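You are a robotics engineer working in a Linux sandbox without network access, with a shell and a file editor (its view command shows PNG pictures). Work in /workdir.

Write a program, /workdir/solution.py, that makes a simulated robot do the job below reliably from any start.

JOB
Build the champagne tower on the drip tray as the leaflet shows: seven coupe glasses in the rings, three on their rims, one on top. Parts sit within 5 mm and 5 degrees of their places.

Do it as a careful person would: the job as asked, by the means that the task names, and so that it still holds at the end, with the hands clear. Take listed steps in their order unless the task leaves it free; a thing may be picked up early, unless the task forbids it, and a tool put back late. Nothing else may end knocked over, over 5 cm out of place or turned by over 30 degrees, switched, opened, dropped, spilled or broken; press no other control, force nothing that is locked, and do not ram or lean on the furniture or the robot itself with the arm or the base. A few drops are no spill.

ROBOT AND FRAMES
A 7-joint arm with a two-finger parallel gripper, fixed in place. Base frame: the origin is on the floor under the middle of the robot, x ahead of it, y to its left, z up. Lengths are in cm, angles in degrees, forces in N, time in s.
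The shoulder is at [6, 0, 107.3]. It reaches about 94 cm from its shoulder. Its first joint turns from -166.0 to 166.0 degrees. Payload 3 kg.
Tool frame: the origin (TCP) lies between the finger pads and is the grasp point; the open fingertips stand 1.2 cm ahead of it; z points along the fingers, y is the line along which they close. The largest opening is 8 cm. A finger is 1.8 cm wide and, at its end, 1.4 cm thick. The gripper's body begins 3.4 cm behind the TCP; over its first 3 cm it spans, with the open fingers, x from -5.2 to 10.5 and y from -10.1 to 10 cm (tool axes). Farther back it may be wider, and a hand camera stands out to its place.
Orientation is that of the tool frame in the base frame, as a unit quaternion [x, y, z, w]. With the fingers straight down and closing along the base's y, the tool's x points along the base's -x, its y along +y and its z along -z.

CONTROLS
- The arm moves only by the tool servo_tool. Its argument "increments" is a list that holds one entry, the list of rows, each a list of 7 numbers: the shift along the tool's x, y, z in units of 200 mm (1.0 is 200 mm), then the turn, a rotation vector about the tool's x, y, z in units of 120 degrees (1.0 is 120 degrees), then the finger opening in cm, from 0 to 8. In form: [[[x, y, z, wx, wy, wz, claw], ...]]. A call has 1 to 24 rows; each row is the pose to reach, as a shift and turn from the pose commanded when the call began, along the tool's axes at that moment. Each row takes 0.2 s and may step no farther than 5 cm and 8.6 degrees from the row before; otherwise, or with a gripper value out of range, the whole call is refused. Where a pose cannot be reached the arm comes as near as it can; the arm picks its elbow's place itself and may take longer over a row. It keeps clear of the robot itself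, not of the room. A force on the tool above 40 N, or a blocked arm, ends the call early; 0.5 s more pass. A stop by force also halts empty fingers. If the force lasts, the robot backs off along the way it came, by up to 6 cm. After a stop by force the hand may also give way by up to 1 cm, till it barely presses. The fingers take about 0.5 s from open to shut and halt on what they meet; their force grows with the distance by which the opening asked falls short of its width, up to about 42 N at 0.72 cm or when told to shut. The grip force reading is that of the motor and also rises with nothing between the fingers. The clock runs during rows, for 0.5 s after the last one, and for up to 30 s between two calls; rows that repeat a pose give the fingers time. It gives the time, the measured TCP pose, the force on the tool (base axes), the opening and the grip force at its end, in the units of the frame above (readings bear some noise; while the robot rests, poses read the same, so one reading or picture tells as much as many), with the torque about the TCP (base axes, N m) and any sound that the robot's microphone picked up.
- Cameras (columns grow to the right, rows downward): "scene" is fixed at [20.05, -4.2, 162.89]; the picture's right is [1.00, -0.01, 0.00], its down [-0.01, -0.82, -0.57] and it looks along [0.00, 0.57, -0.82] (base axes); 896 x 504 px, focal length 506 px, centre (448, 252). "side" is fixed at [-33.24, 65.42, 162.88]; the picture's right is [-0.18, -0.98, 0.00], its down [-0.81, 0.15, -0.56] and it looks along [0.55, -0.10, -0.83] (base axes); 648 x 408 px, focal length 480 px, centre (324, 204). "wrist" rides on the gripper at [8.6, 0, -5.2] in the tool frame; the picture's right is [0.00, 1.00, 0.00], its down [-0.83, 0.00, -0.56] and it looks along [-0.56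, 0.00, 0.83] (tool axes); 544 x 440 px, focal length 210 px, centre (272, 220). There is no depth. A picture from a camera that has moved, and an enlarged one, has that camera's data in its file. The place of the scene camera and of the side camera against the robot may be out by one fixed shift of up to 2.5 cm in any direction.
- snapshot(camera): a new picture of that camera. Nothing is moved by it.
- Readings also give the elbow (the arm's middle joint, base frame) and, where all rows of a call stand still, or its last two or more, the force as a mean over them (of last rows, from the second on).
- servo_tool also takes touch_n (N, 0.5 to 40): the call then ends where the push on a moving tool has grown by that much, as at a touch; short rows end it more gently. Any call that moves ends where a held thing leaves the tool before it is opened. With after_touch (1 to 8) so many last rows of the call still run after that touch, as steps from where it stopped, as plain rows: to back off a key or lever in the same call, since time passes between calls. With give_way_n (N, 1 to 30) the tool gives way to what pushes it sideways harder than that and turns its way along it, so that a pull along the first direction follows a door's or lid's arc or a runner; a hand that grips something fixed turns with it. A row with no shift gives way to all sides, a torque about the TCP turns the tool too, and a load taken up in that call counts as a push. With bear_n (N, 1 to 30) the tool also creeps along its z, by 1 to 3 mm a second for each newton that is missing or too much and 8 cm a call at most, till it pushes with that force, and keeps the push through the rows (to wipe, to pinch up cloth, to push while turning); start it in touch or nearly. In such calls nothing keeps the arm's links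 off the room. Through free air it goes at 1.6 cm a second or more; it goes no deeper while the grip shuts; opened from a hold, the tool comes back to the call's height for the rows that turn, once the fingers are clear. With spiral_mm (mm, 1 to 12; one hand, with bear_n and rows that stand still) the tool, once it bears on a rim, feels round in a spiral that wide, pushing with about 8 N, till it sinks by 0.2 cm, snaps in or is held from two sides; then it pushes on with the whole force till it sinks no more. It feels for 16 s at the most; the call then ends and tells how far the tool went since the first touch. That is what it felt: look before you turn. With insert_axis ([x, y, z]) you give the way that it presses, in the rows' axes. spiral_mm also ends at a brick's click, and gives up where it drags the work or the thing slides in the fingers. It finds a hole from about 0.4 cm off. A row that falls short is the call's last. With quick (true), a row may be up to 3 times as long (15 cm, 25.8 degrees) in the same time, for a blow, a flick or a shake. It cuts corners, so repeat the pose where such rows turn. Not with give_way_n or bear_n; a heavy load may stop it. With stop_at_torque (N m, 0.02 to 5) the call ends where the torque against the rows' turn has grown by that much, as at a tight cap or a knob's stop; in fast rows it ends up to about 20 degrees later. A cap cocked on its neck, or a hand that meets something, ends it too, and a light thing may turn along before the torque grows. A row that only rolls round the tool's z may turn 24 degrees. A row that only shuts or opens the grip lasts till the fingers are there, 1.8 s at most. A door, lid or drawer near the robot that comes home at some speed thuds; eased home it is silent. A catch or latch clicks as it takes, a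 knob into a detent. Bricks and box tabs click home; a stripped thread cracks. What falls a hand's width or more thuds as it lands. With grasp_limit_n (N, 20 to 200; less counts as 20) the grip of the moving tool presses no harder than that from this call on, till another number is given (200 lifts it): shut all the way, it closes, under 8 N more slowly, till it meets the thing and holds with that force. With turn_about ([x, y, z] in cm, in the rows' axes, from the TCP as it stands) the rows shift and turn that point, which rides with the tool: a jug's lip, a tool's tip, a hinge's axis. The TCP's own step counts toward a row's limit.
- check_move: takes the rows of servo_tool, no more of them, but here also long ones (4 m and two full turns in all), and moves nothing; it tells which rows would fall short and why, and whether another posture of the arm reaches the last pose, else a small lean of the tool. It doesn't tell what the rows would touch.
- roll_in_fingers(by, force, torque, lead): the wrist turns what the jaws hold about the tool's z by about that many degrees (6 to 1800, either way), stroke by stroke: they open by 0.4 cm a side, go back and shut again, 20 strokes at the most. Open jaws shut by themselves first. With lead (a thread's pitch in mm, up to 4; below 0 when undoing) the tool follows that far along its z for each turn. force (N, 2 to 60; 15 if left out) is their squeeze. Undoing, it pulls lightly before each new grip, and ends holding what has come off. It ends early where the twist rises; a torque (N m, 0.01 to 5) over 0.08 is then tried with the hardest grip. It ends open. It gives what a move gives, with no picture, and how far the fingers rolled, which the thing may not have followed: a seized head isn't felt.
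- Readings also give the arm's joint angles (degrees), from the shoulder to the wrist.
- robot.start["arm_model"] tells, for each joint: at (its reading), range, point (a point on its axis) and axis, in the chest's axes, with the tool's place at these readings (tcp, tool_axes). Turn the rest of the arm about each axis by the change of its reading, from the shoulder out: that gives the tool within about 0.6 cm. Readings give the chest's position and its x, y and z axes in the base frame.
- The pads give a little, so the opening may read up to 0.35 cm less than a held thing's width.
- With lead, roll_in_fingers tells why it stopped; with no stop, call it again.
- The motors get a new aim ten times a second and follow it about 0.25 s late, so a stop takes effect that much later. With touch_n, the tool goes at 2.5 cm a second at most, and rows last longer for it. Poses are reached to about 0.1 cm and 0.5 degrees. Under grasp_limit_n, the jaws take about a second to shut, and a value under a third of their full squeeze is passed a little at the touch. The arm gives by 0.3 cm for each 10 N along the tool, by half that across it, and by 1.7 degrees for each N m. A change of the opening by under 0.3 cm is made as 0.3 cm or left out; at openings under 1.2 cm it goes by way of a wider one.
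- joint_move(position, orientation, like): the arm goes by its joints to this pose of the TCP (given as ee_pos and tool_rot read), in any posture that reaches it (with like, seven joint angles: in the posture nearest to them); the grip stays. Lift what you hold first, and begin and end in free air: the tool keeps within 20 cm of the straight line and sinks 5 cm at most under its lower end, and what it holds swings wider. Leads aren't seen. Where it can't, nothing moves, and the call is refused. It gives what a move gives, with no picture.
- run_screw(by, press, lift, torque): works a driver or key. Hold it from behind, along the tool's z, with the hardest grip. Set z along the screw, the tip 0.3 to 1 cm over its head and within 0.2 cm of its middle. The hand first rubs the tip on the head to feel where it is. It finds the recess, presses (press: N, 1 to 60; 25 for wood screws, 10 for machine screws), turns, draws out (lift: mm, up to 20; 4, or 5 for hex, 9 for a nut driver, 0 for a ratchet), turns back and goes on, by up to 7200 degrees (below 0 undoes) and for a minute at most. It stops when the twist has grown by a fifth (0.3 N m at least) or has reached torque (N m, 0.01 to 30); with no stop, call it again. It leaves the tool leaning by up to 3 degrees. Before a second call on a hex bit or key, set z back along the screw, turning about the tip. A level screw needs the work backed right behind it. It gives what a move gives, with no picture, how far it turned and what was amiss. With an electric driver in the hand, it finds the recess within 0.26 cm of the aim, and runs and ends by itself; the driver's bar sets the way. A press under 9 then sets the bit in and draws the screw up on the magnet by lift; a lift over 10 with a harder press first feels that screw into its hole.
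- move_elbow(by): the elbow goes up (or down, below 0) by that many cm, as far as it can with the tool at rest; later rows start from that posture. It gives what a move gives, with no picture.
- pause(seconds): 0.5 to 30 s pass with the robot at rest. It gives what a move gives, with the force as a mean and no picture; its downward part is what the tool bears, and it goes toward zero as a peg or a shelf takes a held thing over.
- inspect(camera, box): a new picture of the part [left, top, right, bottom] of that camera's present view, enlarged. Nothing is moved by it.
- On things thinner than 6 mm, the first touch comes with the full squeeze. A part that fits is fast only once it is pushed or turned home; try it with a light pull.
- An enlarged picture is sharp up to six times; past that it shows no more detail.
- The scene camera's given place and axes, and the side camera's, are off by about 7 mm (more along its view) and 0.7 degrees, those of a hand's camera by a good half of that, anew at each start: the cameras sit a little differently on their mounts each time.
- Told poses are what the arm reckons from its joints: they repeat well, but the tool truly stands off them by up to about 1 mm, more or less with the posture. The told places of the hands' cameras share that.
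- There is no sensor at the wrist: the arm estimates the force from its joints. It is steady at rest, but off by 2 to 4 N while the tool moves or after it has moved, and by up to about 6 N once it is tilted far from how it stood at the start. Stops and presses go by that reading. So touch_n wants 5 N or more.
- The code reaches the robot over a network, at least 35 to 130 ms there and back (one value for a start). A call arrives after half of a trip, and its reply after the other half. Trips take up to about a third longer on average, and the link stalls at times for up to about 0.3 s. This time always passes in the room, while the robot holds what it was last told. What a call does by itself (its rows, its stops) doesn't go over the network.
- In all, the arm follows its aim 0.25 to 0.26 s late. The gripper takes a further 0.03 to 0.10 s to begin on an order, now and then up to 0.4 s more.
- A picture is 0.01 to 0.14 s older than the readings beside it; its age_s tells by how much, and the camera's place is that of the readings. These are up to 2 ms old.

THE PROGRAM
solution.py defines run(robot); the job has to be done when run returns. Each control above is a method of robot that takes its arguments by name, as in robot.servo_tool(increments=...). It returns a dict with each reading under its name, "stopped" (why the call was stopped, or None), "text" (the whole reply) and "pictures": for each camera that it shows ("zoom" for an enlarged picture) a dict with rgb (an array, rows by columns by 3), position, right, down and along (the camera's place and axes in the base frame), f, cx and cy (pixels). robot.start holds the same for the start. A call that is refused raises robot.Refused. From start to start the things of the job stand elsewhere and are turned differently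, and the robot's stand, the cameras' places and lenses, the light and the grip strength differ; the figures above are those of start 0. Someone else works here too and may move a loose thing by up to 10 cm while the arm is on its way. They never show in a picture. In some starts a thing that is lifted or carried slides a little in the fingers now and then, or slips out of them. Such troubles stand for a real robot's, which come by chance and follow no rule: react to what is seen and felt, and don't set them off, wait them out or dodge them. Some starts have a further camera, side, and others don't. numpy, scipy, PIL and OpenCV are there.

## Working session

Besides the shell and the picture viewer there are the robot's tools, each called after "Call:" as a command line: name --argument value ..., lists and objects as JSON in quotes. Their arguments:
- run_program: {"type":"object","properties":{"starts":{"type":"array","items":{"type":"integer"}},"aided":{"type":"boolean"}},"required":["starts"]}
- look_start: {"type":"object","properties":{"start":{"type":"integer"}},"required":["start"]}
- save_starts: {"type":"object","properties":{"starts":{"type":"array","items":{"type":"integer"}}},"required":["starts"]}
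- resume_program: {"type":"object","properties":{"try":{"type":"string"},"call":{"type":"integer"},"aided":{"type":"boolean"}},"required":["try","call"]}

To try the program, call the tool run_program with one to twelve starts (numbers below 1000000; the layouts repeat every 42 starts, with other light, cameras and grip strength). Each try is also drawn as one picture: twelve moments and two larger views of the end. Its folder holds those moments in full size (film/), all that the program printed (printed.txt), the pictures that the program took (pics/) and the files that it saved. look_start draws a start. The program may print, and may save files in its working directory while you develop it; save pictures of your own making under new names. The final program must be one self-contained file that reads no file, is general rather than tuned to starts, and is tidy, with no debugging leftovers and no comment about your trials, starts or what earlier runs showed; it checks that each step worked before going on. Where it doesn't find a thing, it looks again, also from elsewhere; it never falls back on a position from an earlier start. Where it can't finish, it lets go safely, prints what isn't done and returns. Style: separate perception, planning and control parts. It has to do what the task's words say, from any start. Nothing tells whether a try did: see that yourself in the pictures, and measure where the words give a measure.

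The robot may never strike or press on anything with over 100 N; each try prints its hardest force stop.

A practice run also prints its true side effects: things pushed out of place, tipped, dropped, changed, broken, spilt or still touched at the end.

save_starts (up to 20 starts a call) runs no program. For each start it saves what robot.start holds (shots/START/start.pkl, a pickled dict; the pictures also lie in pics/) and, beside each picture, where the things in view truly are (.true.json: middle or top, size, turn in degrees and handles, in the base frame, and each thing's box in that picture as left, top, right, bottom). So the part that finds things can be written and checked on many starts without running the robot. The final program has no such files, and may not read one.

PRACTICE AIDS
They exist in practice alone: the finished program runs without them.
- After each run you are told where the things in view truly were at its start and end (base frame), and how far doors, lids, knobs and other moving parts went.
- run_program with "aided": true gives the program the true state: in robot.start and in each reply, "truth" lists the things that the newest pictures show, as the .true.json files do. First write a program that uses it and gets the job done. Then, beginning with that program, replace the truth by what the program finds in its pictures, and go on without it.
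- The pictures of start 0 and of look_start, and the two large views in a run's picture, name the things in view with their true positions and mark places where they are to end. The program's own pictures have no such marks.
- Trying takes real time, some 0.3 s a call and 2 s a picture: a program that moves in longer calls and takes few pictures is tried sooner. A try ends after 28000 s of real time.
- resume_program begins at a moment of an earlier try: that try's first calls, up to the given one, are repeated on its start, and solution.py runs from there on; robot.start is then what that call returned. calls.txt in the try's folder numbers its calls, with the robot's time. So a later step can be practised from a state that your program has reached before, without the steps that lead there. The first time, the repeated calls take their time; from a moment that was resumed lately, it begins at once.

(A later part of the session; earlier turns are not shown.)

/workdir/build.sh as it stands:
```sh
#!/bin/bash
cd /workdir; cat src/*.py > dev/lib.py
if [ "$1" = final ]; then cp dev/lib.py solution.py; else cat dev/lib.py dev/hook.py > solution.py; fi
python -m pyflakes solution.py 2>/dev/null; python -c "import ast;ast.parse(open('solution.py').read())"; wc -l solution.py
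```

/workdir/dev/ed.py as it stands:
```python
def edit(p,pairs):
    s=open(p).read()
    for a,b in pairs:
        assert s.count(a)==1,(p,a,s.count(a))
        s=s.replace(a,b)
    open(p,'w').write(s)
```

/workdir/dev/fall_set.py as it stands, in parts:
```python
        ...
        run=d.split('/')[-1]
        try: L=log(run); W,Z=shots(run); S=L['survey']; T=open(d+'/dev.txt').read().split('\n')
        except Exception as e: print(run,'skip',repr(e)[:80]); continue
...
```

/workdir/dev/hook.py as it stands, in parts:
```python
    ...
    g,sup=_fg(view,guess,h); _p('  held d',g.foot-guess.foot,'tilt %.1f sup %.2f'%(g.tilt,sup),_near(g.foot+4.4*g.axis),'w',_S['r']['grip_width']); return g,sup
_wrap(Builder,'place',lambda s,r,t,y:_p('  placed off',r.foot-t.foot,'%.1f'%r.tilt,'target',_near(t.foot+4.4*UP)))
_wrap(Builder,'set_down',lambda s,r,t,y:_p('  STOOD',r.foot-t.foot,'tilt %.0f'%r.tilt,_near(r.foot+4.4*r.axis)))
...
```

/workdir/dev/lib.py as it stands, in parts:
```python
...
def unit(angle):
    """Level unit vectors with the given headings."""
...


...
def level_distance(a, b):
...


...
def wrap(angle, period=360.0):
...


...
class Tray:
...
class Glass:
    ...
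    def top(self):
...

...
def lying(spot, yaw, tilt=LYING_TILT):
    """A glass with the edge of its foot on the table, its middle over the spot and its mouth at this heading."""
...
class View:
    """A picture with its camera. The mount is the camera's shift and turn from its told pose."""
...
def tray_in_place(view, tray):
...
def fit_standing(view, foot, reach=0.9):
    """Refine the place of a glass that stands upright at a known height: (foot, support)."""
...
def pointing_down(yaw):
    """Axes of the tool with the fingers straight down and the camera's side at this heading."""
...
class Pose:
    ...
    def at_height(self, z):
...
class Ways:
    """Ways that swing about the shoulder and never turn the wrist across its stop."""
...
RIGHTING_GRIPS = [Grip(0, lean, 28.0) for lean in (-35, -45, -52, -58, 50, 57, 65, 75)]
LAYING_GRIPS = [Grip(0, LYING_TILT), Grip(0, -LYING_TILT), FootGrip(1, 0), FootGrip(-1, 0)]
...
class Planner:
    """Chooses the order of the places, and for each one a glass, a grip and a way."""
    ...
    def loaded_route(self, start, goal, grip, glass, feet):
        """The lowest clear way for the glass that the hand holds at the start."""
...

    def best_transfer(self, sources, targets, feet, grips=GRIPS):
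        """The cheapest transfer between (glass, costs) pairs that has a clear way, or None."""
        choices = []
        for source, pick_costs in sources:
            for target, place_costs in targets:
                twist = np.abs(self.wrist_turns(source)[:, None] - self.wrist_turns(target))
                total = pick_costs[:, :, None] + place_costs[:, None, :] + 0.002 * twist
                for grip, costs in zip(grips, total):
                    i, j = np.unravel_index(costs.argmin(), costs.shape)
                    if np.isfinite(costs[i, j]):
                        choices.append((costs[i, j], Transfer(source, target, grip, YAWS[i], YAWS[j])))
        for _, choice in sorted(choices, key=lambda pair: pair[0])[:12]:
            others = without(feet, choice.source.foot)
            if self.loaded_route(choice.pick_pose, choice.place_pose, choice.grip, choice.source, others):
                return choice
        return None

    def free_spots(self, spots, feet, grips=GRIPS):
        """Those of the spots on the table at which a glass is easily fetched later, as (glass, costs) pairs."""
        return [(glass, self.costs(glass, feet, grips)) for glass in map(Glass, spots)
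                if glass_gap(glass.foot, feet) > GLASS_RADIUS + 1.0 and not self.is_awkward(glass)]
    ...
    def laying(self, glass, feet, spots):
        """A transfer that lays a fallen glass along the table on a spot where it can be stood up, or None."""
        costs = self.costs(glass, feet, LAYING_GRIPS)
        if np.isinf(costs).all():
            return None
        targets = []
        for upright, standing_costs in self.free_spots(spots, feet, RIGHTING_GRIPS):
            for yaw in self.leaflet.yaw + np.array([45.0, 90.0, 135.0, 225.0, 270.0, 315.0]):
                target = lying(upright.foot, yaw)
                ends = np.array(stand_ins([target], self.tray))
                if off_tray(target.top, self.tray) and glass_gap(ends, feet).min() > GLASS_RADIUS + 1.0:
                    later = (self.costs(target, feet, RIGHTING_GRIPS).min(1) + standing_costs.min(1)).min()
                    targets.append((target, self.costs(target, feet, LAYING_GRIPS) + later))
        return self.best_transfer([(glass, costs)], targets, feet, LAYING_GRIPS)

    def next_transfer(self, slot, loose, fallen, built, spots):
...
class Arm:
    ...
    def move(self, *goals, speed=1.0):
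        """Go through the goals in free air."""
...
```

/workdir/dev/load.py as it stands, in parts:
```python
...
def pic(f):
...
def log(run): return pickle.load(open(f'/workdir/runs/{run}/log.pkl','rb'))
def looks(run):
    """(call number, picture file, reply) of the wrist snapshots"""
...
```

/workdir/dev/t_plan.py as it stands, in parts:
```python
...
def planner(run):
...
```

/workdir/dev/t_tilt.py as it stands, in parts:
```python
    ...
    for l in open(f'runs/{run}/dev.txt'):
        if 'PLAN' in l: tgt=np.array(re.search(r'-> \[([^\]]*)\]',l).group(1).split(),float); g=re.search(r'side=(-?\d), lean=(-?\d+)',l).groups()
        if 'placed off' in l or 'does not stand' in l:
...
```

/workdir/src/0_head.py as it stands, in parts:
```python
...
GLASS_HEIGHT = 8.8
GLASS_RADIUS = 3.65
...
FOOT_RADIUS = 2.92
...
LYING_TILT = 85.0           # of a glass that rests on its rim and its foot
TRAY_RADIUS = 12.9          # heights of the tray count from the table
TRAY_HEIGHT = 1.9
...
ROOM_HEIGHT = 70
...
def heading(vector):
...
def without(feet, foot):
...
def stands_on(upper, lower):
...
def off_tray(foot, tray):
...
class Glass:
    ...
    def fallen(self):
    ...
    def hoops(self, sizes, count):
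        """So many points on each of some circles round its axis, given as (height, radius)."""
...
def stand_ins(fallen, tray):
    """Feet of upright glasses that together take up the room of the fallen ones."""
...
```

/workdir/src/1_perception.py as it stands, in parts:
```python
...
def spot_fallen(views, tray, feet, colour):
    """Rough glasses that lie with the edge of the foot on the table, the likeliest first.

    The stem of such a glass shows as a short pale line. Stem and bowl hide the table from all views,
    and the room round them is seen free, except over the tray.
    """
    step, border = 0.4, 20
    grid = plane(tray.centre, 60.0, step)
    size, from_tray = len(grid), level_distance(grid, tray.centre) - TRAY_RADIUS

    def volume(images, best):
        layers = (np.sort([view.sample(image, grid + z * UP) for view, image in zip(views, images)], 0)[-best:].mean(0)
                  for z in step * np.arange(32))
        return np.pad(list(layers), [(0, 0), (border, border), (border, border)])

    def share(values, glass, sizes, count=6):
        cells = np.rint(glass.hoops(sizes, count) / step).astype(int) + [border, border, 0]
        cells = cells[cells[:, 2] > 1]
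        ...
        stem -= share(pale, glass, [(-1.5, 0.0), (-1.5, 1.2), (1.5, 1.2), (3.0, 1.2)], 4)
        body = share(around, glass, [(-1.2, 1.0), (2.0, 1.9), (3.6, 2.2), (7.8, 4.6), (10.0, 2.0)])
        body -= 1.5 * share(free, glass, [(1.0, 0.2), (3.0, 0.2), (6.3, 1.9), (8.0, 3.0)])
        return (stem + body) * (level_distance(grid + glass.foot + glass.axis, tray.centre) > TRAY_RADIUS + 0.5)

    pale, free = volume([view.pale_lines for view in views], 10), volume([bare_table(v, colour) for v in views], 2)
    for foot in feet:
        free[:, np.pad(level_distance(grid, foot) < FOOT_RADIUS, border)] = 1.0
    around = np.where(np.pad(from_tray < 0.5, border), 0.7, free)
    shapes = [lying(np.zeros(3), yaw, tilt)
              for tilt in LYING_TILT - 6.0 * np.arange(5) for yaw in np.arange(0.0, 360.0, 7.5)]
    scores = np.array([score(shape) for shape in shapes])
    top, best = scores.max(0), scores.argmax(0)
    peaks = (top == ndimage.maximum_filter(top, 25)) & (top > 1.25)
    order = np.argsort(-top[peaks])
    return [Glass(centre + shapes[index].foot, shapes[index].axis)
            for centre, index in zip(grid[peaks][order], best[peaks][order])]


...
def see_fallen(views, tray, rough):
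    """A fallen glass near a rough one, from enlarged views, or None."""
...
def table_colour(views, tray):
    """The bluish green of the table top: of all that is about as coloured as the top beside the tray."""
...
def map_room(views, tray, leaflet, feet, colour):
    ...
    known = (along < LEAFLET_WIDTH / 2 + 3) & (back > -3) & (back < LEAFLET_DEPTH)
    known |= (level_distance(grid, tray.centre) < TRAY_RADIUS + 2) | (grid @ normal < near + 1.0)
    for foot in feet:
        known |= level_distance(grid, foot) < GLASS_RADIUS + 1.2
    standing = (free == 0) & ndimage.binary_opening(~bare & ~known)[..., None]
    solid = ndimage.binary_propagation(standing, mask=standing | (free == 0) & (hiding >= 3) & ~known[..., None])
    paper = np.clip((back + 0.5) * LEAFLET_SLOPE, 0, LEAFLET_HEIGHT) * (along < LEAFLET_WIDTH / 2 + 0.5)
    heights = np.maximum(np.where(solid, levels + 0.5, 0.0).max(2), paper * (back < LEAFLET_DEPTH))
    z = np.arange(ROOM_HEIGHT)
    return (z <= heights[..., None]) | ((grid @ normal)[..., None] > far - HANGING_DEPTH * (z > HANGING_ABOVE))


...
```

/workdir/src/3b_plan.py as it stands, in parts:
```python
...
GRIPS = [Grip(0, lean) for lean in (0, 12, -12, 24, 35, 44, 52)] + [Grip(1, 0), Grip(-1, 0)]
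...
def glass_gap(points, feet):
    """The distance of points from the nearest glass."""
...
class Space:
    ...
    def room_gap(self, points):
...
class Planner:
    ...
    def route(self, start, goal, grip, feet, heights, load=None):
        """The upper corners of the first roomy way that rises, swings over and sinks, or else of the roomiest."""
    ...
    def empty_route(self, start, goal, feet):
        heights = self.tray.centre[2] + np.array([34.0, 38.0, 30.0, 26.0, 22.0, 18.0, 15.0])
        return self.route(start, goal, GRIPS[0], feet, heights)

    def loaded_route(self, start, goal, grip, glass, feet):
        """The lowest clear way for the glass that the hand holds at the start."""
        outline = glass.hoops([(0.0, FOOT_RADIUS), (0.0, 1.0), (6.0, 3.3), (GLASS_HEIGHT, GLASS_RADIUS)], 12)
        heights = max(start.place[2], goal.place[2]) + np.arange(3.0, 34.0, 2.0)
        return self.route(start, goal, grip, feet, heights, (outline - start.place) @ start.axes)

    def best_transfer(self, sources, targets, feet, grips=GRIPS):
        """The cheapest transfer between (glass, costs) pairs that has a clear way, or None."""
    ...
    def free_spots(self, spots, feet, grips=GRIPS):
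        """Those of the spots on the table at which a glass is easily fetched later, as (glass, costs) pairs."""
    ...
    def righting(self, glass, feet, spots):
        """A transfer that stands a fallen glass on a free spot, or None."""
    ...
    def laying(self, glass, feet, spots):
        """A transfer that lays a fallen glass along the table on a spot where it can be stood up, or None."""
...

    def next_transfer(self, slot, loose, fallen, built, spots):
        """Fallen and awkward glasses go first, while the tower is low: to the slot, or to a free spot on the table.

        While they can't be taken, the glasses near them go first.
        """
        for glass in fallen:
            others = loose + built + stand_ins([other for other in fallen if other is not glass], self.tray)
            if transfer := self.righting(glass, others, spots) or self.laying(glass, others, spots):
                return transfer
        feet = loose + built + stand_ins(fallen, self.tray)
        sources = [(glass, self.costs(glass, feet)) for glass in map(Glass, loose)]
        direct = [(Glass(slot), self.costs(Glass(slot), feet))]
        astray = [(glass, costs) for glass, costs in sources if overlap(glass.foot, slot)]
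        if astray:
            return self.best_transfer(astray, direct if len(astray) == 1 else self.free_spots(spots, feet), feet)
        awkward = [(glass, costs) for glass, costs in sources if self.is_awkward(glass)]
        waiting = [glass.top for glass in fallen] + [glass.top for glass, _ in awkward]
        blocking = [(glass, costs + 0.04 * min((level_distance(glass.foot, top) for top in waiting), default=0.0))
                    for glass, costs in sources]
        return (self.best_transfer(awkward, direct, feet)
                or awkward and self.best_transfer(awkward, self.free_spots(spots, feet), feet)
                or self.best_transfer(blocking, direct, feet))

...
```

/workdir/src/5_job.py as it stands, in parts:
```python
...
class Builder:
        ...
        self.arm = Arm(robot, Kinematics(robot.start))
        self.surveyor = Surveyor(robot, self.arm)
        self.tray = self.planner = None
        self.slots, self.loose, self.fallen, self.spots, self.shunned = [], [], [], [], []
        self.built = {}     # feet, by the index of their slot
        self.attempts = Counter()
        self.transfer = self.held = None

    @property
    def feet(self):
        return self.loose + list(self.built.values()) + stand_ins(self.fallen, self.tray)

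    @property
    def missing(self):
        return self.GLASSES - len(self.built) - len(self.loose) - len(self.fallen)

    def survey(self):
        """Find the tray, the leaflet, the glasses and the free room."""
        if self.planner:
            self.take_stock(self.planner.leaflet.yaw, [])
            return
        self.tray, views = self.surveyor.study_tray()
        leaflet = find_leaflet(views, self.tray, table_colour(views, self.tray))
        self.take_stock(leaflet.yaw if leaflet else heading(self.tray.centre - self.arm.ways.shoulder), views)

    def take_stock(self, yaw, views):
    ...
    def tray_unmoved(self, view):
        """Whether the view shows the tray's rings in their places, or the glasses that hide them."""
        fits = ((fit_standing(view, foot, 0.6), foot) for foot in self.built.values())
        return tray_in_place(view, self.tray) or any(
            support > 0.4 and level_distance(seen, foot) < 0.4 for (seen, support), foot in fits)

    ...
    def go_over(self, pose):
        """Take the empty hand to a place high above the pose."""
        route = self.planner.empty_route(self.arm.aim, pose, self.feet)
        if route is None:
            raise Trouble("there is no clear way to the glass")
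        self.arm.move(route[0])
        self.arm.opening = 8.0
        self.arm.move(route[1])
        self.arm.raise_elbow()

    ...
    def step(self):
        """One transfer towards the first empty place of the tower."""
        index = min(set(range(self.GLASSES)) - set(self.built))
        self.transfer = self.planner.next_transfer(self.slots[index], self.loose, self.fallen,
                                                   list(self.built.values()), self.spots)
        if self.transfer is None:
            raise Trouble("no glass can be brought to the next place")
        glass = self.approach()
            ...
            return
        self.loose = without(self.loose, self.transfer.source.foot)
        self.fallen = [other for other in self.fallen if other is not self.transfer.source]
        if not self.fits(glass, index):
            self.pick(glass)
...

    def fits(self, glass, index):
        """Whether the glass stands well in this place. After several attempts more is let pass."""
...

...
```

```bash
cd /workdir && cat dev/t_right.py; cat dev/t_plan.py
```

```text
import sys; sys.path.insert(0,'/workdir/dev')
from load import *
import lib; from lib import *
from collections import Counter
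rng=np.random.default_rng(0); C=Counter(); G=Counter()
for run in sys.argv[2:]:
    L=log(run); S=L['survey']; tray=Tray(*S['tray']); kin=Kinematics(L['start'])
    room=np.unpackbits(S['heights'])[:141*141*70].reshape(141,141,70).astype(bool)
    P=Planner(Space(kin,tray,room),tray,Leaflet(*S['leaflet']),[]); slots=P.slots(); loose=S['loose']
    for k in range(12):
        i=rng.integers(11); ph=rng.uniform(0,360); t=np.radians(85.3); ax=np.sin(t)*unit(ph)+np.cos(t)*UP
        g=Glass(loose[i]+rng.uniform(2,5)*unit(ph+rng.normal()*25)+2.91*UP,ax); pts=np.array([g.foot,g.top,g.foot+6*ax])
        if level_distance(pts,tray.centre).min()<15.5 or P.space.room_gap(pts*[1,1,0]+[0,0,82]).min()<3.5 or ((pts-tray.centre)@unit(P.leaflet.yaw)).min()<-23: continue
        nb=rng.integers(0,11); order=[j for j in rng.permutation(11) if j!=i]
        # best case: the others have gone into the tower; as early as its neighbours are gone
        rest=sorted([loose[j] for j in order[nb:]],key=lambda f:level_distance(f,g.top)); spots=[loose[j] for j in order[:nb]]+[loose[i]]
        T=None
        while True:
            if glass_gap(pts,rest).min()>1: T=P.righting(g,rest+slots[:nb],spots) or P.laying(g,rest+slots[:nb],spots)
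            if T or not rest: break
            spots.append(rest.pop(0)); nb+=1
        if T: C['lay' if T.target.fallen else 'ok']+=1; G[(T.grip.lean,T.grip.side)]+=1
        else:
            c=P.costs(g,slots[:10],LAYING_GRIPS); c0=P.costs(g,[],LAYING_GRIPS)
            why='place' if np.isfinite(c).any() else 'tower' if np.isfinite(c0).any() else 'room/reach'; C[why]+=1
            d=g.top-P.leaflet.edge; y=P.leaflet.yaw
            Q=Planner(Space(kin,tray,room&(np.arange(70)<1)),tray,P.leaflet,[]); c1=Q.costs(g,[],RIGHTING_GRIPS)
            print(why,run[4:],'r %.0f'%level_distance(g.top,kin.shoulder),'rel %.0f'%((ph-heading(g.top-kin.shoulder))%360),'along %.0f back %.0f'%(d@unit(y-90),d@unit(y)),'tray %.0f'%level_distance(g.top,tray.centre),'gap %.0f'%P.space.room_gap(np.array([[*g.top[:2],90.]]))[0],'leans',[G_.lean for G_,x in zip(RIGHTING_GRIPS,c) if np.isfinite(x).any()],'empty room',[G_.lean for G_,x in zip(RIGHTING_GRIPS,c1) if np.isfinite(x).any()] if why!='place' else '')
print(C,G)
import sys; sys.path.insert(0,'/workdir/dev')
from load import *
import lib; from lib import *
def planner(run):
    L=log(run); S=L['survey']; tray=Tray(*S['tray']); kin=Kinematics(L['start'])
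    room=np.unpackbits(S['heights'])[:141*141*70].reshape(141,141,70).astype(bool)
    return Planner(Space(kin,tray,room),tray,Leaflet(*S['leaflet']),[]),list(S['loose'])
if __name__=='__main__':
  for run in sys.argv[1:]:
    P,loose=planner(run); slots=P.slots(); built=[]; spots=[]; out=[]
    while len(built)<11 and len(out)<16:
        T=P.next_transfer(slots[len(built)],loose,[],built,spots)
        if T is None: out.append('FAIL'); break
        e=P.space.ease([T.pick_pose,T.place_pose],T.grip,without(loose+built,T.source.foot)).min()
        loose=without(loose,T.source.foot); spots=without(spots,T.source.foot)+[T.source.foot]
        direct=T.target.foot is slots[len(built)]; (built if direct else loose).append(T.target.foot)
        out.append(('' if direct else 'S')+('p' if T.grip.side else '%d'%T.grip.lean)+('(%.2f)'%e if e<0.4 else ''))
    print(run[4:],' '.join(out),flush=True)
```

```bash
cd /workdir && python - <<'E'
import sys,re; sys.path.insert(0,'dev')
from load import *
from lib import *
np.set_printoptions(precision=2,suppress=True,linewidth=200)
T=[]
for d in sorted(glob.glob('runs/026_*')+glob.glob('runs/025_*')+glob.glob('runs/017_*')):
    run=d[5:]; S=log(run)['survey']; tray=Tray(*S['tray']); txt=open(d+'/dev.txt').read().split('\n'); LK={n:f for n,f,r in looks(run)}
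    built=[]; out=[]; slot=None
    for l in txt:
        if 'PLAN' in l: slot=np.array(re.search(r'-> \[([^\]]*)\]',l).group(1).split(),float) if ' slot ' in l else None; lean=re.search(r'lean=(-?\d+)',l).group(1)
        if 'placed off' in l and slot is not None and not any(np.linalg.norm(slot-b)<1 for b in built) and 'TROUBLE' not in prev: built.append(slot+np.array(re.search(r'off \[([^\]]*)\]',l).group(1).split(),float)*(1 if np.abs(np.array(re.search(r'off \[([^\]]*)\]',l).group(1).split(),float)).max()<1 else 0))
        prev=l
        if '  held' in l and slot is not None and len(built)>=5:
            v=View(pic(LK[int(l[1:l.index(']')])]),S['mount'])
            if not tray_in_place(v,tray):
                F=[fit_standing(v,b,0.6) for b in built]; best=max([s for (f,s),b in zip(F,built) if level_distance(f,b)<0.4],default=0)
                out.append('%d/%s:%.2f'%(len(built),lean,best))
                if best<0.42: T.append(v.rgb.astype(np.uint8))
    print(run,' '.join(out))
if T: cv2.imwrite('v/a.png',np.hstack(T[:2])[...,::-1])
E
```

```text
017_start43 
017_start44 
017_start47 10/0:0.65
017_start49 
017_start50 
017_start52 
017_start53 
017_start54 
017_start55 
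017_start56 10/12:0.60 10/12:0.58
017_start58 
017_start59 
025_start62 
025_start63 
026_start64 
026_start65 
026_start67 10/12:0.67 10/12:0.70
026_start68 
026_start70 10/12:0.72 10/12:0.73
026_start71 10/35:0.43 10/35:0.40 10/35:0.72
026_start72 
026_start73 10/0:0.65
```

```bash
cd /workdir && python - <<'E'
import sys; sys.path.insert(0,'dev')
from ed import edit
edit('src/0_head.py',[
('''    @property
    def plumb_foot(self):''','''    @property
    def middle(self):
        return self.foot + GLASS_HEIGHT / 2 * self.axis

    @property
    def outline(self):
        return self.hoops([(0.0, FOOT_RADIUS), (0.0, 1.0), (6.0, 3.3), (GLASS_HEIGHT, GLASS_RADIUS)], 12)

    @property
    def plumb_foot(self):'''),
])
edit('src/1_perception.py',[
("for tilt in LYING_TILT - 6.0 * np.arange(5) for yaw","for tilt in LYING_TILT - 6.0 * np.arange(8) for yaw"),
("""    size, from_tray = len(grid), level_distance(grid, tray.centre) - TRAY_RADIUS
""","""    size, over_tray = len(grid), level_distance(grid, tray.centre) < TRAY_RADIUS + 0.5
"""),
("np.pad(from_tray < 0.5, border)","np.pad(over_tray, border)"),
("""    z = np.arange(ROOM_HEIGHT)
""","""    heights = np.maximum(heights, TRAY_HEIGHT * (level_distance(grid, tray.centre) < TRAY_RADIUS))
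    z = np.arange(ROOM_HEIGHT)
"""),
])
edit('src/3b_plan.py',[
("""        heights = self.tray.centre[2] + np.array([34.0, 38.0, 30.0, 26.0, 22.0, 18.0, 15.0])
        return self.route(start, goal, GRIPS[0], feet, heights)
""",'''        """The corners of a way for the open hand: straight there, or else by way of the tray."""
        heights = self.tray.centre[2] + np.array([34.0, 38.0, 30.0, 26.0, 22.0, 18.0, 15.0])
        if direct := self.route(start, goal, GRIPS[0], feet, heights):
            return direct
        facing = pointing_down(heading(self.tray.centre - self.ways.shoulder) + Ways.WRIST_STOP + 180.0)
        first = self.route(start, Pose(self.tray.centre, facing).at_height(heights.min()), GRIPS[0], feet, heights)
        second = first and self.route(first[1], goal, GRIPS[0], feet, heights)
        return second and first + second
'''),
("""        outline = glass.hoops([(0.0, FOOT_RADIUS), (0.0, 1.0), (6.0, 3.3), (GLASS_HEIGHT, GLASS_RADIUS)], 12)
""",""),
("(outline - start.place) @ start.axes","(glass.outline - start.place) @ start.axes"),
('''    def next_transfer(self, slot, loose, fallen, built, spots):
        """Fallen and awkward glasses go first, while the tower is low: to the slot, or to a free spot on the table.

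        While they can't be taken, the glasses near them go first.
        """
        for glass in fallen:
            others = loose + built + stand_ins([other for other in fallen if other is not glass], self.tray)
            if transfer := self.righting(glass, others, spots) or self.laying(glass, others, spots):
                return transfer
        feet = loose + built + stand_ins(fallen, self.tray)
        sources''','''    def rescue(self, glass, feet, spots):
        """The next transfer that a fallen glass needs, or None. It can't be lifted from under another one."""
        if glass_gap(glass.outline, feet).min() < -0.3:
            return None
        return self.righting(glass, feet, spots) or self.laying(glass, feet, spots)

    def clearing(self, glass, standing, others, spots):
        """A transfer that takes a glass which is in the way farther from a fallen one, or None."""
        def distance(foot):
            return level_distance(foot, glass.middle)

        nearest = sorted(standing, key=distance)
        blocker = next((foot for count, foot in enumerate(nearest, 1)
                        if self.rescue(glass, nearest[count:] + others, spots)), None)
        if blocker is None:
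            return None
        while above := [foot for foot in nearest if stands_on(foot, blocker)]:
            blocker = above[0]
        feet, least = standing + others + stand_ins([glass], self.tray), max(16.0, distance(blocker) + 3.0)
        targets = [(target, costs - 0.02 * distance(target.foot))
                   for target, costs in self.free_spots([spot for spot in spots if distance(spot) > least], feet)]
        return self.best_transfer([(Glass(blocker), self.costs(Glass(blocker), feet))], targets, feet)

    def next_transfer(self, slot, loose, fallen, built, spots):
        """Fallen and awkward glasses go first, while the tower is low: to the slot, or to a free spot on the table.

        While they can't be taken, the glasses near them go first, if need be out of the tower.
        """
        standing = loose + built
        for glass in fallen:
            others = stand_ins([other for other in fallen if other is not glass], self.tray)
            if transfer := self.rescue(glass, standing + others, spots) or self.clearing(glass, standing, others, spots):
                return transfer
        if any(glass_gap(glass.outline, [slot]).min() < 0.3 for glass in fallen):
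            return None
        feet = standing + stand_ins(fallen, self.tray)
        sources'''),
])
edit('src/5_job.py',[
("""            support > 0.4 and level_distance(seen, foot) < 0.4 for (seen, support), foot in fits)""",
"""            support > 0.3 and level_distance(seen, foot) < 0.4 for (seen, support), foot in fits)"""),
("        self.arm.move(route[1])\n","        self.arm.move(*route[1:])\n"),
("""        self.loose = without(self.loose, self.transfer.source.foot)
        self.fallen = [other for other in self.fallen if other is not self.transfer.source]
""","""        self.strike_off(self.transfer.source)
"""),
('''    def fits(self, glass, index):''','''    def strike_off(self, glass):
        """Forget the place of a glass that is about to be taken."""
        if glass.fallen:
            self.fallen.remove(glass)
        else:
            self.loose = without(self.loose, glass.foot)
            self.built = {index: foot for index, foot in self.built.items() if without([foot], glass.foot)}

    def fits(self, glass, index):'''),
])
E
./build.sh; awk 'length>120 {print FILENAME": "FNR": "length}' src/*.py
cat > dev/t_clear.py <<'E'
import sys,time; sys.path.insert(0,'/workdir/dev')
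from t_plan import *
np.set_printoptions(precision=1,suppress=True,linewidth=200)
def play(P,g,loose,nb,spots):
    slots=P.slots(); built=dict(enumerate(slots[:nb])); fallen=[g]; out=[]
    while len(built)<11 and len(out)<30:
        i=min(set(range(11))-set(built)); t=time.time()
        T=P.next_transfer(slots[i],loose,fallen,list(built.values()),spots)
        if T is None: out.append('FAIL'); break
        s=T.source
        src='F' if s.fallen else next((str(k) for k,f in built.items() if np.linalg.norm(f-s.foot)<2),'')
        if s.fallen: fallen=[]
        else:
            loose=without(loose,s.foot); built={k:f for k,f in built.items() if np.linalg.norm(f-s.foot)>2}
            if off_tray(s.foot,P.tray): spots=without(spots,s.foot)+[s.foot]
        if T.target.fallen: fallen=[T.target]; dst='lay'
        elif T.target.foot is slots[i]: built[i]=slots[i]; dst=str(i)
        else: loose=loose+[T.target.foot]; dst='t'
        out.append(src+'>'+dst+('(%.0fs)'%(time.time()-t) if time.time()-t>15 else ''))
        if not fallen and SHORT: break
    return out
SHORT=False
if __name__=='__main__':
    P,loose=planner('026_start64'); sp=np.array
    g=Glass(sp([19.13,58.27,76.87]),None)
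    sv,cl=pickle.load(open('/workdir/dev/fall_set.pkl','rb'))
    for n in (269,385,557):
        s=[s for s in sv if s['run']=='026_start64' and s['n']==n][0]; V=[View(pic(f),s['mount']) for f in s['files']]
        st=[sp([*c[:2],P.tray.centre[2]]) for c in s['standing'] if off_tray(sp(c),P.tray)]
        g=spot_fallen(V,P.tray,st,table_colour(V,P.tray))[0]
        if n>300: g=see_fallen([View(pic(f),s['mount']) for f in [k for k in cl if k['run']==s['run'] and k['n']>n][0]['files']],P.tray,g)
        print(n,s['built'],len(st),g.middle,'%.0f'%g.tilt,' '.join(play(P,g,st,s['built'],[f for f in loose if glass_gap(f,st)>1])),flush=True)
E
OMP_NUM_THREADS=1 python dev/t_clear.py
```

```text
1768 solution.py
src/3b_plan.py: 324: 121
269 5 5 [23.6 54.2 77.7] 79 4>t F>lay F>t >4 >5 >6 >7 >8 >9 >10
385 6 4 [22.9 56.3 77.5] 81 5>t 4>t F>lay F>t >4 >5 >6 >7 >8 >9 >10
557 10 0 [22.9 56.3 77.5] 81 9>t >9 9>t >9 9>t >9 9>t >9 9>t >9 9>t >9 9>t >9 9>t >9 9>t >9 9>t >9 9>t >9 9>t >9 9>t >9 9>t >9 9>t >9
```

```bash
cd /workdir && cat > /tmp/dbg.py <<'E'
import sys; sys.path.insert(0,'/workdir/dev')
from t_clear import *
P,loose=planner('026_start64'); sp=np.array
sv,cl=pickle.load(open('/workdir/dev/fall_set.pkl','rb'))
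n=557; s=[s for s in sv if s['run']=='026_start64' and s['n']==n][0]; V=[View(pic(f),s['mount']) for f in s['files']]
g=spot_fallen(V,P.tray,[],table_colour(V,P.tray))[0]
g=see_fallen([View(pic(f),s['mount']) for f in [k for k in cl if k['run']==s['run'] and k['n']>n][0]['files']],P.tray,g)
slots=P.slots(); print([ (i,round(float(level_distance(x,g.middle)),1), round(float(glass_gap(g.outline,[x]).min()),2)) for i,x in enumerate(slots)])
T=P.next_transfer(slots[10],[],[g],slots[:10],loose); print(T.source.foot,T.target.foot)
st=slots[:9]+[T.target.foot]; near=sorted(st,key=lambda f:level_distance(f,g.middle))
for c in range(1,10): print(c,near[c-1],bool(P.rescue(g,near[c:],loose)))
for i in (5,4,8):
    c=P.costs(Glass(slots[i]),st+stand_ins([g],P.tray)); print(i,c.min(1))
E
python /tmp/dbg.py
```

```text
[(0, 13.8, 5.22), (1, 20.8, 12.19), (2, 20.6, 11.76), (3, 15.5, 6.18), (4, 7.9, -1.23), (5, 8.4, -0.63), (6, 16.0, 6.82), (7, 18.2, 9.57), (8, 12.0, 3.02), (9, 12.3, 3.54), (10, 13.8, 5.22)]
[32.9 49.1 83.3] [43.6 20.8 74. ]
1 [30.7 57.6 74.5] False
2 [28.7 50.3 74.5] True
3 [34.9 56.5 83.3] True
4 [36.  52.2 74.5] True
5 [38.  59.6 74.5] True
6 [34.1 44.9 74.5] True
7 [40.3 51.1 83.3] True
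8 [43.4 54.2 74.5] True
9 [41.4 46.9 74.5] True
5 [inf inf inf inf inf inf inf inf inf]
4 [inf inf inf inf inf inf inf inf inf]
8 [0.  0.1 0.2 0.1 0.2 0.4 0.7 0.4 0.4]
```

```bash
cd /workdir && python - <<'E'
import sys; sys.path.insert(0,'dev')
from ed import edit
s=open('src/3b_plan.py').read()
a=s.index('    def clearing(');b=s.index('    def next_transfer(')
s=s[:a]+'''    def clearing(self, glass, standing, others, spots):
        """A transfer that takes a glass which is in the way farther from a fallen one, or None.

        If that glass stands in the tower, the tower comes down to it from the top.
        """
        def distance(foot):
            return level_distance(foot, glass.middle)

        def removal(foot):
            far = [spot for spot in spots if distance(spot) > max(16.0, distance(foot) + 3.0)]
            targets = [(target, costs - 0.02 * distance(target.foot)) for target, costs in self.free_spots(far, feet)]
            return self.best_transfer([(Glass(foot), self.costs(Glass(foot), feet))], targets, feet)

        nearest, feet = sorted(standing, key=distance), standing + others + stand_ins([glass], self.tray)
        blocker = next((foot for count, foot in enumerate(nearest, 1)
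                        if self.rescue(glass, nearest[count:] + others, spots)), None)
        if blocker is None:
            return None
        if off_tray(blocker, self.tray):
            return removal(blocker)
        uncovered = [foot for foot in standing
                     if not off_tray(foot, self.tray) and not any(stands_on(upper, foot) for upper in standing)]
        uncovered.sort(key=lambda foot: level_distance(foot, blocker) - 3.0 * foot[2])
        return next(filter(None, map(removal, uncovered)), None)

'''+s[b:]
open('src/3b_plan.py','w').write(s)
edit('src/3b_plan.py',[("""            if transfer := self.rescue(glass, standing + others, spots) or self.clearing(glass, standing, others, spots):
                return transfer
""","""            transfer = self.rescue(glass, standing + others, spots) or self.clearing(glass, standing, others, spots)
            if transfer:
                return transfer
""")])
E
./build.sh; awk 'length>120 {print FILENAME": "FNR": "length}' src/*.py; OMP_NUM_THREADS=1 python dev/t_clear.py
cat > dev/t_clear2.py <<'E'
import sys; sys.path.insert(0,'/workdir/dev')
import t_clear; from t_clear import *
t_clear.SHORT=True
def one(run):
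    rng=np.random.default_rng(int(run.split('start')[1])); P,loose=planner(run); slots=P.slots(); out=[]
    # the order in which the plan takes the glasses
    order=[]; L=list(loose); sp=[]
    while len(order)<11:
        T=P.next_transfer(slots[len(order)],L,[],slots[:len(order)],sp)
        if T is None or T.target.foot is not slots[len(order)]: break
        order.append(T.source.foot); L=without(L,T.source.foot); sp=sp+[T.source.foot]
    k=0; tries=0
    while k<4 and tries<400 and order:
        tries+=1; nb=rng.integers(len(order)); f=order[nb]; rest=[x for x in loose if all(np.linalg.norm(x-o)>1 for o in order[:nb+1])]
        ph=rng.uniform(0,360); mid=f+rng.uniform(4,8)*unit(ph+rng.normal()*20); g=lying(mid,ph,rng.choice([85,85,70]))
        d=level_distance(g.top,P.tray.centre)
        if d>20 and rng.random()<0.7: continue
        if d<15: g=lying(mid,ph,min(g.tilt,79))
        pts=np.array([g.foot,g.top,g.middle])
        if level_distance(g.foot,P.tray.centre)<14.5 or P.space.room_gap(pts*[1,1,0]+[0,0,82]).min()<3.5 or ((pts-P.tray.centre)@unit(P.leaflet.yaw)).min()<-23: continue
        if glass_gap(g.outline,rest+slots[:nb]).min()<-0.8: continue
        k+=1; out.append('%s nb %d d %.0f t%.0f: '%(run[9:],nb,d,g.tilt)+' '.join(play(P,g,rest,nb,order[:nb+1])))
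    return '\n'.join(out)
if __name__=='__main__':
    from multiprocessing import Pool
    for l in Pool(2).imap(one,[d.split('/')[-1] for d in sorted(glob.glob('/workdir/runs/02[56]_*')+glob.glob('/workdir/runs/017_start4*'))]): print(l,flush=True)
E
OMP_NUM_THREADS=1 timeout 500 python dev/t_clear2.py
```

```text
1777 solution.py
269 5 5 [23.6 54.2 77.7] 79 4>t F>lay F>t >4 >5 >6 >7 >8 >9 >10
385 6 4 [22.9 56.3 77.5] 81 5>t 4>t F>lay F>t >4 >5 >6 >7 >8 >9 >10
557 10 0 [22.9 56.3 77.5] 81 9>t 8>t 7>t 5>t 4>t F>lay F>t >4 >5 >7 >8 >9 >10
43 nb 8 d 20 t85: F>t
43 nb 7 d 15 t79: F>lay F>t
43 nb 1 d 13 t79: F>lay F>t
43 nb 7 d 12 t79: F>lay F>t
44 nb 5 d 14 t79: F>lay F>t
44 nb 4 d 36 t70: >t F>t
44 nb 10 d 34 t70: F>t
44 nb 4 d 42 t70: F>lay F>t
Still running in the background as job /tmp/bash_jobs.1000/0a53f4c2e678 (pid 9066).
```

```bash
cd /workdir && tail -n +13 /tmp/bash_jobs.1000/0a53f4c2e678/stdout; ps aux --sort=-%cpu | head -5 | cut -c1-150; cat > /tmp/prof.py <<'E'
import sys; sys.path.insert(0,'/workdir/dev')
import t_clear2,cProfile,pstats,signal
def stop(*a): raise KeyboardInterrupt
signal.signal(signal.SIGALRM,stop); signal.alarm(150)
pr=cProfile.Profile(); pr.enable()
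try: print(t_clear2.one('017_start47'))
except KeyboardInterrupt:
    import traceback; traceback.print_exc()
pr.disable(); pstats.Stats(pr).sort_stats('cumtime').print_stats(18)
E
OMP_NUM_THREADS=1 python /tmp/prof.py 2>&1 | cut -c1-150 | head -70
```

```text
USER       PID %CPU %MEM    VSZ   RSS TTY      STAT START   TIME COMMAND
root         1  0.2  0.3  66780 13912 ?        S<Ll 07:39   2:29 /process_api --firecracker-init --addr 0.0.0.0:2024 --max-ws-buffer-size 32768 --bloc
root      7047  0.2  0.0      0     0 ?        I    18:15   0:32 [kdamond.0]
root        15  0.0  0.0      0     0 ?        I    07:39   0:03 [rcu_preempt]
Traceback (most recent call last):
  File "/tmp/prof.py", line 6, in <module>
    try: print(t_clear2.one('017_start47'))
               ~~~~~~~~~~~~^^^^^^^^^^^^^^^
  File "/workdir/dev/t_clear2.py", line 22, in one
    k+=1; out.append('%s nb %d d %.0f t%.0f: '%(run[9:],nb,d,g.tilt)+' '.join(play(P,g,rest,nb,order[:nb+1])))
                                                                              ~~~~^^^^^^^^^^^^^^^^^^^^^^^^^^
  File "/workdir/dev/t_clear.py", line 8, in play
    T=P.next_transfer(slots[i],loose,fallen,list(built.values()),spots)
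  File "/workdir/dev/lib.py", line 1132, in next_transfer
    transfer = self.rescue(glass, standing + others, spots) or self.clearing(glass, standing, others, spots)
               ~~~~~~~~~~~^^^^^^^^^^^^^^^^^^^^^^^^^^^^^^^^^
  File "/workdir/dev/lib.py", line 1097, in rescue
    return self.righting(glass, feet, spots) or self.laying(glass, feet, spots)
                                                ~~~~~~~~~~~^^^^^^^^^^^^^^^^^^^^
  File "/workdir/dev/lib.py", line 1089, in laying
    later = (self.costs(target, feet, RIGHTING_GRIPS).min(1) + standing_costs.min(1)).min()
             ~~~~~~~~~~^^^^^^^^^^^^^^^^^^^^^^^^^^^^^^
  File "/workdir/dev/lib.py", line 1008, in costs
    ease = self.space.ease(poses, grip, without(feet, glass.foot))
  File "/workdir/dev/lib.py", line 960, in ease
    ease[reached] = np.min([np.minimum(glass_gap(points, feet) - radii - least,
                                       ~~~~~~~~~^^^^^^^^^^^^^^
  File "/workdir/dev/lib.py", line 916, in glass_gap
    out, above = level_distance(points, foot) - GLASS_RADIUS, points[..., 2] - foot[2] - GLASS_HEIGHT
                 ~~~~~~~~~~~~~~^^^^^^^^^^^^^^
  File "/workdir/dev/lib.py", line 70, in level_distance
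    return np.linalg.norm((np.asarray(a) - b)[..., :2], axis=-1)
           ~~~~~~~~~~~~~~^^^^^^^^^^^^^^^^^^^^^^^^^^^^^^^^^^^^^^^
  File "/tmp/prof.py", line 3, in stop
    def stop(*a): raise KeyboardInterrupt
                  ^^^^^^^^^^^^^^^^^^^^^^^
KeyboardInterrupt
         84148925 function calls (84134042 primitive calls) in 150.001 seconds

   Ordered by: cumulative time
   List reduced from 366 to 18 due to restriction <18>

   ncalls  tottime  percall  cumtime  percall filename:lineno(function)
       21    0.004    0.000  249.289   11.871 /workdir/dev/lib.py:1124(next_transfer)
        3    0.004    0.001  160.935   53.645 /workdir/dev/t_clear.py:4(play)
     1232    0.641    0.001  134.525    0.109 /workdir/dev/lib.py:1003(costs)
       10    0.001    0.000  128.582   12.858 /workdir/dev/lib.py:1093(rescue)
     9471    1.541    0.000  115.330    0.012 /workdir/dev/lib.py:950(ease)
        8    0.029    0.004   97.791   12.224 /workdir/dev/lib.py:1078(laying)
     9471    6.889    0.001   66.942    0.007 /workdir/dev/lib.py:783(inverse)
       10    0.001    0.000   36.754    3.675 /workdir/dev/lib.py:1071(righting)
    29661   10.076    0.000   35.986    0.001 /workdir/dev/lib.py:912(glass_gap)
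   132236   15.135    0.000   26.621    0.000 /workdir/dev/lib.py:772(forward)
       36    0.022    0.001   26.235    0.729 /workdir/dev/lib.py:1049(best_transfer)
       92    0.002    0.000   26.180    0.285 /workdir/dev/lib.py:1044(loaded_route)
       92    0.034    0.000   26.147    0.284 /workdir/dev/lib.py:1020(route)
   263361    4.880    0.000   25.917    0.000 /workdir/dev/lib.py:69(level_distance)
   143388    6.144    0.000   25.735    0.000 /workdir/dev/lib.py:104(turn_vector)
   440450    5.490    0.000   24.419    0.000 /workdir/dev/lib.py:833(pose)
       16    0.006    0.000   21.900    1.369 /workdir/dev/lib.py:1066(free_spots)
```

```bash
cd /workdir && OMP_NUM_THREADS=1 timeout 2000 python dev/t_clear2.py > /tmp/clear2.txt 2>&1; cat /tmp/clear2.txt
```

```text
Still running in the background as job /tmp/bash_jobs.1000/411da59fc3d5 (pid 9129).
```

```bash
cd /workdir; cat /tmp/clear2.txt
```

```text
43 nb 8 d 20 t85: F>t
43 nb 7 d 15 t79: F>lay F>t
43 nb 1 d 13 t79: F>lay F>t
43 nb 7 d 12 t79: F>lay F>t
44 nb 5 d 14 t79: F>lay F>t
44 nb 4 d 36 t70: >t F>t
44 nb 10 d 34 t70: F>t
44 nb 4 d 42 t70: F>lay F>t
47 nb 4 d 26 t85: F>lay F>t
47 nb 5 d 12 t70: F>t
47 nb 9 d 15 t70: F>lay F>lay F>lay F>lay(16s) F>lay F>lay F>lay F>lay F>lay F>lay F>lay F>lay F>lay F>lay F>lay F>lay F>lay F>lay(15s) F>lay(16s) F>lay(16s) F>lay(16s) F>lay F>lay(15s) F>lay(15s) F>lay(15s) F>lay(15s) F>lay(16s) F>lay(15s) F>lay(16s) F>lay(17s)
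47 nb 5 d 25 t85: F>t
49 nb 2 d 24 t70: F>lay F>t
49 nb 2 d 31 t70: F>t
49 nb 5 d 20 t85: F>t
49 nb 1 d 28 t85: >1 F>t
62 nb 4 d 9 t79: F>lay F>t
62 nb 1 d 29 t70: >1 >2 F>lay F>t
62 nb 7 d 19 t85: F>lay F>t
62 nb 10 d 42 t70: F>t
63 nb 10 d 24 t85: F>t
63 nb 6 d 13 t79: F>lay F>t
63 nb 2 d 12 t79: >2 >3 F>lay F>t
63 nb 1 d 18 t85: >1 F>t
64 nb 10 d 15 t79: F>lay F>t
64 nb 0 d 37 t70: >0 >1 >2 F>t
64 nb 8 d 18 t85: F>lay F>t
64 nb 8 d 17 t70: F>t
65 nb 0 d 15 t85: >0 >1 >2 F>lay F>lay F>lay F>lay F>lay F>lay F>lay F>lay F>lay F>lay F>lay F>lay F>lay F>lay F>lay F>lay F>lay F>lay F>lay F>lay F>lay F>lay F>lay F>lay F>lay F>lay F>lay
65 nb 6 d 31 t85: F>lay F>t
65 nb 1 d 30 t70: >1 F>t
65 nb 3 d 29 t85: >3 >4 2>t F>lay F>t
67 nb 7 d 28 t85: F>t
67 nb 8 d 12 t79: 7>t 4>t F>lay F>t
67 nb 9 d 17 t85: F>lay F>t
67 nb 7 d 28 t85: F>t
68 nb 2 d 10 t79: >2 F>lay F>t
68 nb 9 d 17 t85: F>lay F>t
68 nb 9 d 20 t85: F>t
68 nb 5 d 19 t70: 4>t F>t
70 nb 7 d 25 t85: >t F>lay F>t
70 nb 5 d 18 t85: F>lay F>t
70 nb 4 d 18 t85: F>lay F>t
70 nb 3 d 15 t85: >3 >4 F>lay F>t
71 nb 6 d 21 t70: F>t
71 nb 0 d 33 t85: >0 >1 >2 >3 >4 >5 >6 >7 >8 >9 FAIL
71 nb 6 d 15 t70: F>t
71 nb 6 d 15 t70: F>t
72 nb 8 d 12 t79: F>lay F>t
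72 nb 0 d 35 t70: >0 >1 >2 F>lay F>t
72 nb 6 d 45 t85: F>lay F>t
72 nb 10 d 27 t85: F>t
73 nb 9 d 16 t85: >t F>lay F>lay(16s) F>lay(16s) F>lay(16s) F>lay(16s) F>lay(16s) F>lay(16s) F>lay(16s) F>lay F>lay(16s) F>lay(16s) F>lay(15s) F>lay(16s) F>lay(15s) F>lay F>lay F>lay F>lay F>lay F>lay F>lay F>lay F>lay F>lay F>lay F>lay F>lay F>lay F>lay
73 nb 5 d 11 t79: F>lay F>t
73 nb 2 d 14 t70: F>t
73 nb 0 d 47 t85: >0 F>lay F>t
```

```bash
cd /workdir && python - <<'E'
import sys; sys.path.insert(0,'dev')
from ed import edit
edit('src/3b_plan.py',[
('''    def best_transfer(self, sources, targets, feet, grips=GRIPS):
        """The cheapest transfer between (glass, costs) pairs that has a clear way, or None."""
''','''    def transfers(self, sources, targets, feet, grips=GRIPS):
        """Cheap transfers between (glass, costs) pairs that have a clear way, the cheapest first."""
'''),
('''[:12]:
            others = without(feet, choice.source.foot)
            if self.loaded_route(choice.pick_pose, choice.place_pose, choice.grip, choice.source, others):
                return choice
        return None
''','''[:16]:
            others = without(feet, choice.source.foot)
            if self.loaded_route(choice.pick_pose, choice.place_pose, choice.grip, choice.source, others):
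                yield choice

    def best_transfer(self, sources, targets, feet, grips=GRIPS):
        return next(self.transfers(sources, targets, feet, grips), None)
'''),
('''        return self.best_transfer([(glass, costs)], targets, feet, LAYING_GRIPS)
''','''        return next((transfer for transfer in self.transfers([(glass, costs)], targets, feet, LAYING_GRIPS)
                     if self.righting(transfer.target, feet, spots)), None)
'''),
])
E
./build.sh; cat > /tmp/dbg.py <<'E'
import sys; sys.path.insert(0,'/workdir/dev')
import t_clear2,lib,numpy as np
from lib import *
R=Planner.righting
def righting(s,g,feet,spots):
    T=R(s,g,feet,spots); c=s.costs(g,feet,RIGHTING_GRIPS)
    if T is None and np.isfinite(c).any() and abs(g.tilt-85)<0.01:
        U=s.free_spots(spots,feet,RIGHTING_GRIPS); print('  no righting: r %.0f rel %.0f'%(level_distance(g.top,s.ways.shoulder),wrap(heading(g.axis)-heading(g.top-s.ways.shoulder))),'pick',c.min(1).round(1),[u.min(1).round(1) for _,u in U][:2],flush=True)
    return T
Planner.righting=righting
from multiprocessing import Pool
for l in Pool(2).imap(t_clear2.one,['026_start65','026_start73','017_start47']): print(l,flush=True)
E
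OMP_NUM_THREADS=1 timeout 560 python /tmp/dbg.py | cut -c1-220 | head -50
```

```text
1780 solution.py
  no righting: r 38 rel -31 pick [5.6 1.3 1.1 1.2 4.1 1.3 1.7 8. ] []
  no righting: r 38 rel -31 pick [5.6 1.3 1.1 1.2 4.1 1.3 1.7 8. ] []
  no righting: r 38 rel -31 pick [5.6 1.3 1.1 1.2 4.1 1.3 1.7 8. ] []
  no righting: r 38 rel -31 pick [1.  1.  1.1 1.2 4.1 1.3 1.6 2.5] []
  no righting: r 38 rel -31 pick [1.  1.  1.1 1.2 4.1 1.3 1.6 2.5] []
  no righting: r 38 rel -31 pick [1.  1.  1.1 1.2 4.1 1.3 1.6 2.5] []
  no righting: r 38 rel -31 pick [1.  1.  1.1 1.2 4.1 1.3 1.6 2.5] []
  no righting: r 38 rel -31 pick [1.  1.  1.1 1.2 4.1 1.3 1.6 2.5] []
  no righting: r 38 rel -31 pick [1.  1.  1.1 1.2 4.1 1.3 1.6 2.5] []
  no righting: r 38 rel -31 pick [1.  1.  1.1 1.2 4.1 1.3 1.6 2.5] []
  no righting: r 38 rel -31 pick [inf 6.6 1.1 1.2 4.1 1.3 1.7 8. ] []
  no righting: r 38 rel -31 pick [5.6 1.3 1.1 1.2 4.1 1.3 1.7 8. ] []
  no righting: r 38 rel -31 pick [5.6 1.3 1.1 1.2 4.1 1.3 1.7 8. ] []
  no righting: r 38 rel -31 pick [1.  1.  1.1 1.2 4.1 1.3 1.6 2.5] []
  no righting: r 38 rel -31 pick [1.  1.  1.1 1.2 4.1 1.3 1.6 2.5] []
  no righting: r 38 rel -31 pick [1.  1.  1.1 1.2 4.1 1.3 1.6 2.5] []
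  no righting: r 38 rel -31 pick [1.  1.  1.1 1.2 4.1 1.3 1.6 2.5] []
  no righting: r 38 rel -31 pick [1.  1.  1.1 1.2 4.1 1.3 1.6 2.5] []
  no righting: r 38 rel -31 pick [1.  1.  1.1 1.2 4.1 1.3 1.6 2.5] []
  no righting: r 38 rel -31 pick [1.  1.  1.1 1.2 4.1 1.3 1.6 2.5] []
  no righting: r 38 rel -31 pick [inf 6.6 1.1 1.2 4.1 1.3 1.7 8. ] []
  no righting: r 38 rel -31 pick [5.6 1.3 1.1 1.2 4.1 1.3 1.7 8. ] []
  no righting: r 38 rel -31 pick [5.6 1.3 1.1 1.2 4.1 1.3 1.7 8. ] []
  no righting: r 38 rel -31 pick [1.  1.  1.1 1.2 4.1 1.3 1.6 2.5] []
  no righting: r 38 rel -31 pick [1.  1.  1.1 1.2 4.1 1.3 1.6 2.5] []
  no righting: r 38 rel -31 pick [1.  1.  1.1 1.2 4.1 1.3 1.6 2.5] []
  no righting: r 38 rel -31 pick [1.  1.  1.1 1.2 4.1 1.3 1.6 2.5] []
  no righting: r 38 rel -31 pick [1.  1.  1.1 1.2 4.1 1.3 1.6 2.5] []
  no righting: r 38 rel -31 pick [1.  1.  1.1 1.2 4.1 1.3 1.6 2.5] []
  no righting: r 39 rel -88 pick [inf inf 2.3 5.6 inf inf inf inf] [array([0.3, 0.6, 1.1, 1.7, 0.7, 0.8, 1.1, 1.3])]
  no righting: r 34 rel 153 pick [1.1 1.4 2.6 inf inf inf inf inf] [array([0.3, 0.6, 1.1, 1.7, 0.6, 0.8, 1. , 1.3]), array([0.3, 0.6, 1.1, 1.7, 0.6, 0.8, 1. , 1.3])]
  no righting: r 54 rel -81 pick [inf inf inf inf inf inf 2.6 inf] [array([0.6, 1.1, 1.3, 1.8, 0.7, 0.9, 1.3, 3.2])]
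65 nb 0 d 15 t85: >0 >1 >2 F>lay F>t
65 nb 6 d 31 t85: F>lay F>t
65 nb 1 d 30 t70: >1 F>t
65 nb 3 d 29 t85: >3 >4 2>t F>lay F>t
73 nb 9 d 16 t85: >t(15s) F>lay(21s) F>t
73 nb 5 d 11 t79: F>lay F>t
73 nb 2 d 14 t70: F>t
73 nb 0 d 47 t85: >0 F>lay F>t
  no righting: r 41 rel 160 pick [1.  2.2 3.8 inf inf inf inf inf] [array([0.3, 0.6, 1.1, 1.7, 0.6, 0.8, 1. , 1.3]), array([0.3, 0.6, 1.1, 1.7, 0.6, 0.8, 1. , 1.3])]
47 nb 4 d 26 t85: F>lay F>t
47 nb 5 d 12 t70: F>t
47 nb 9 d 15 t70: F>lay(20s) F>t
47 nb 5 d 25 t85: F>t
```

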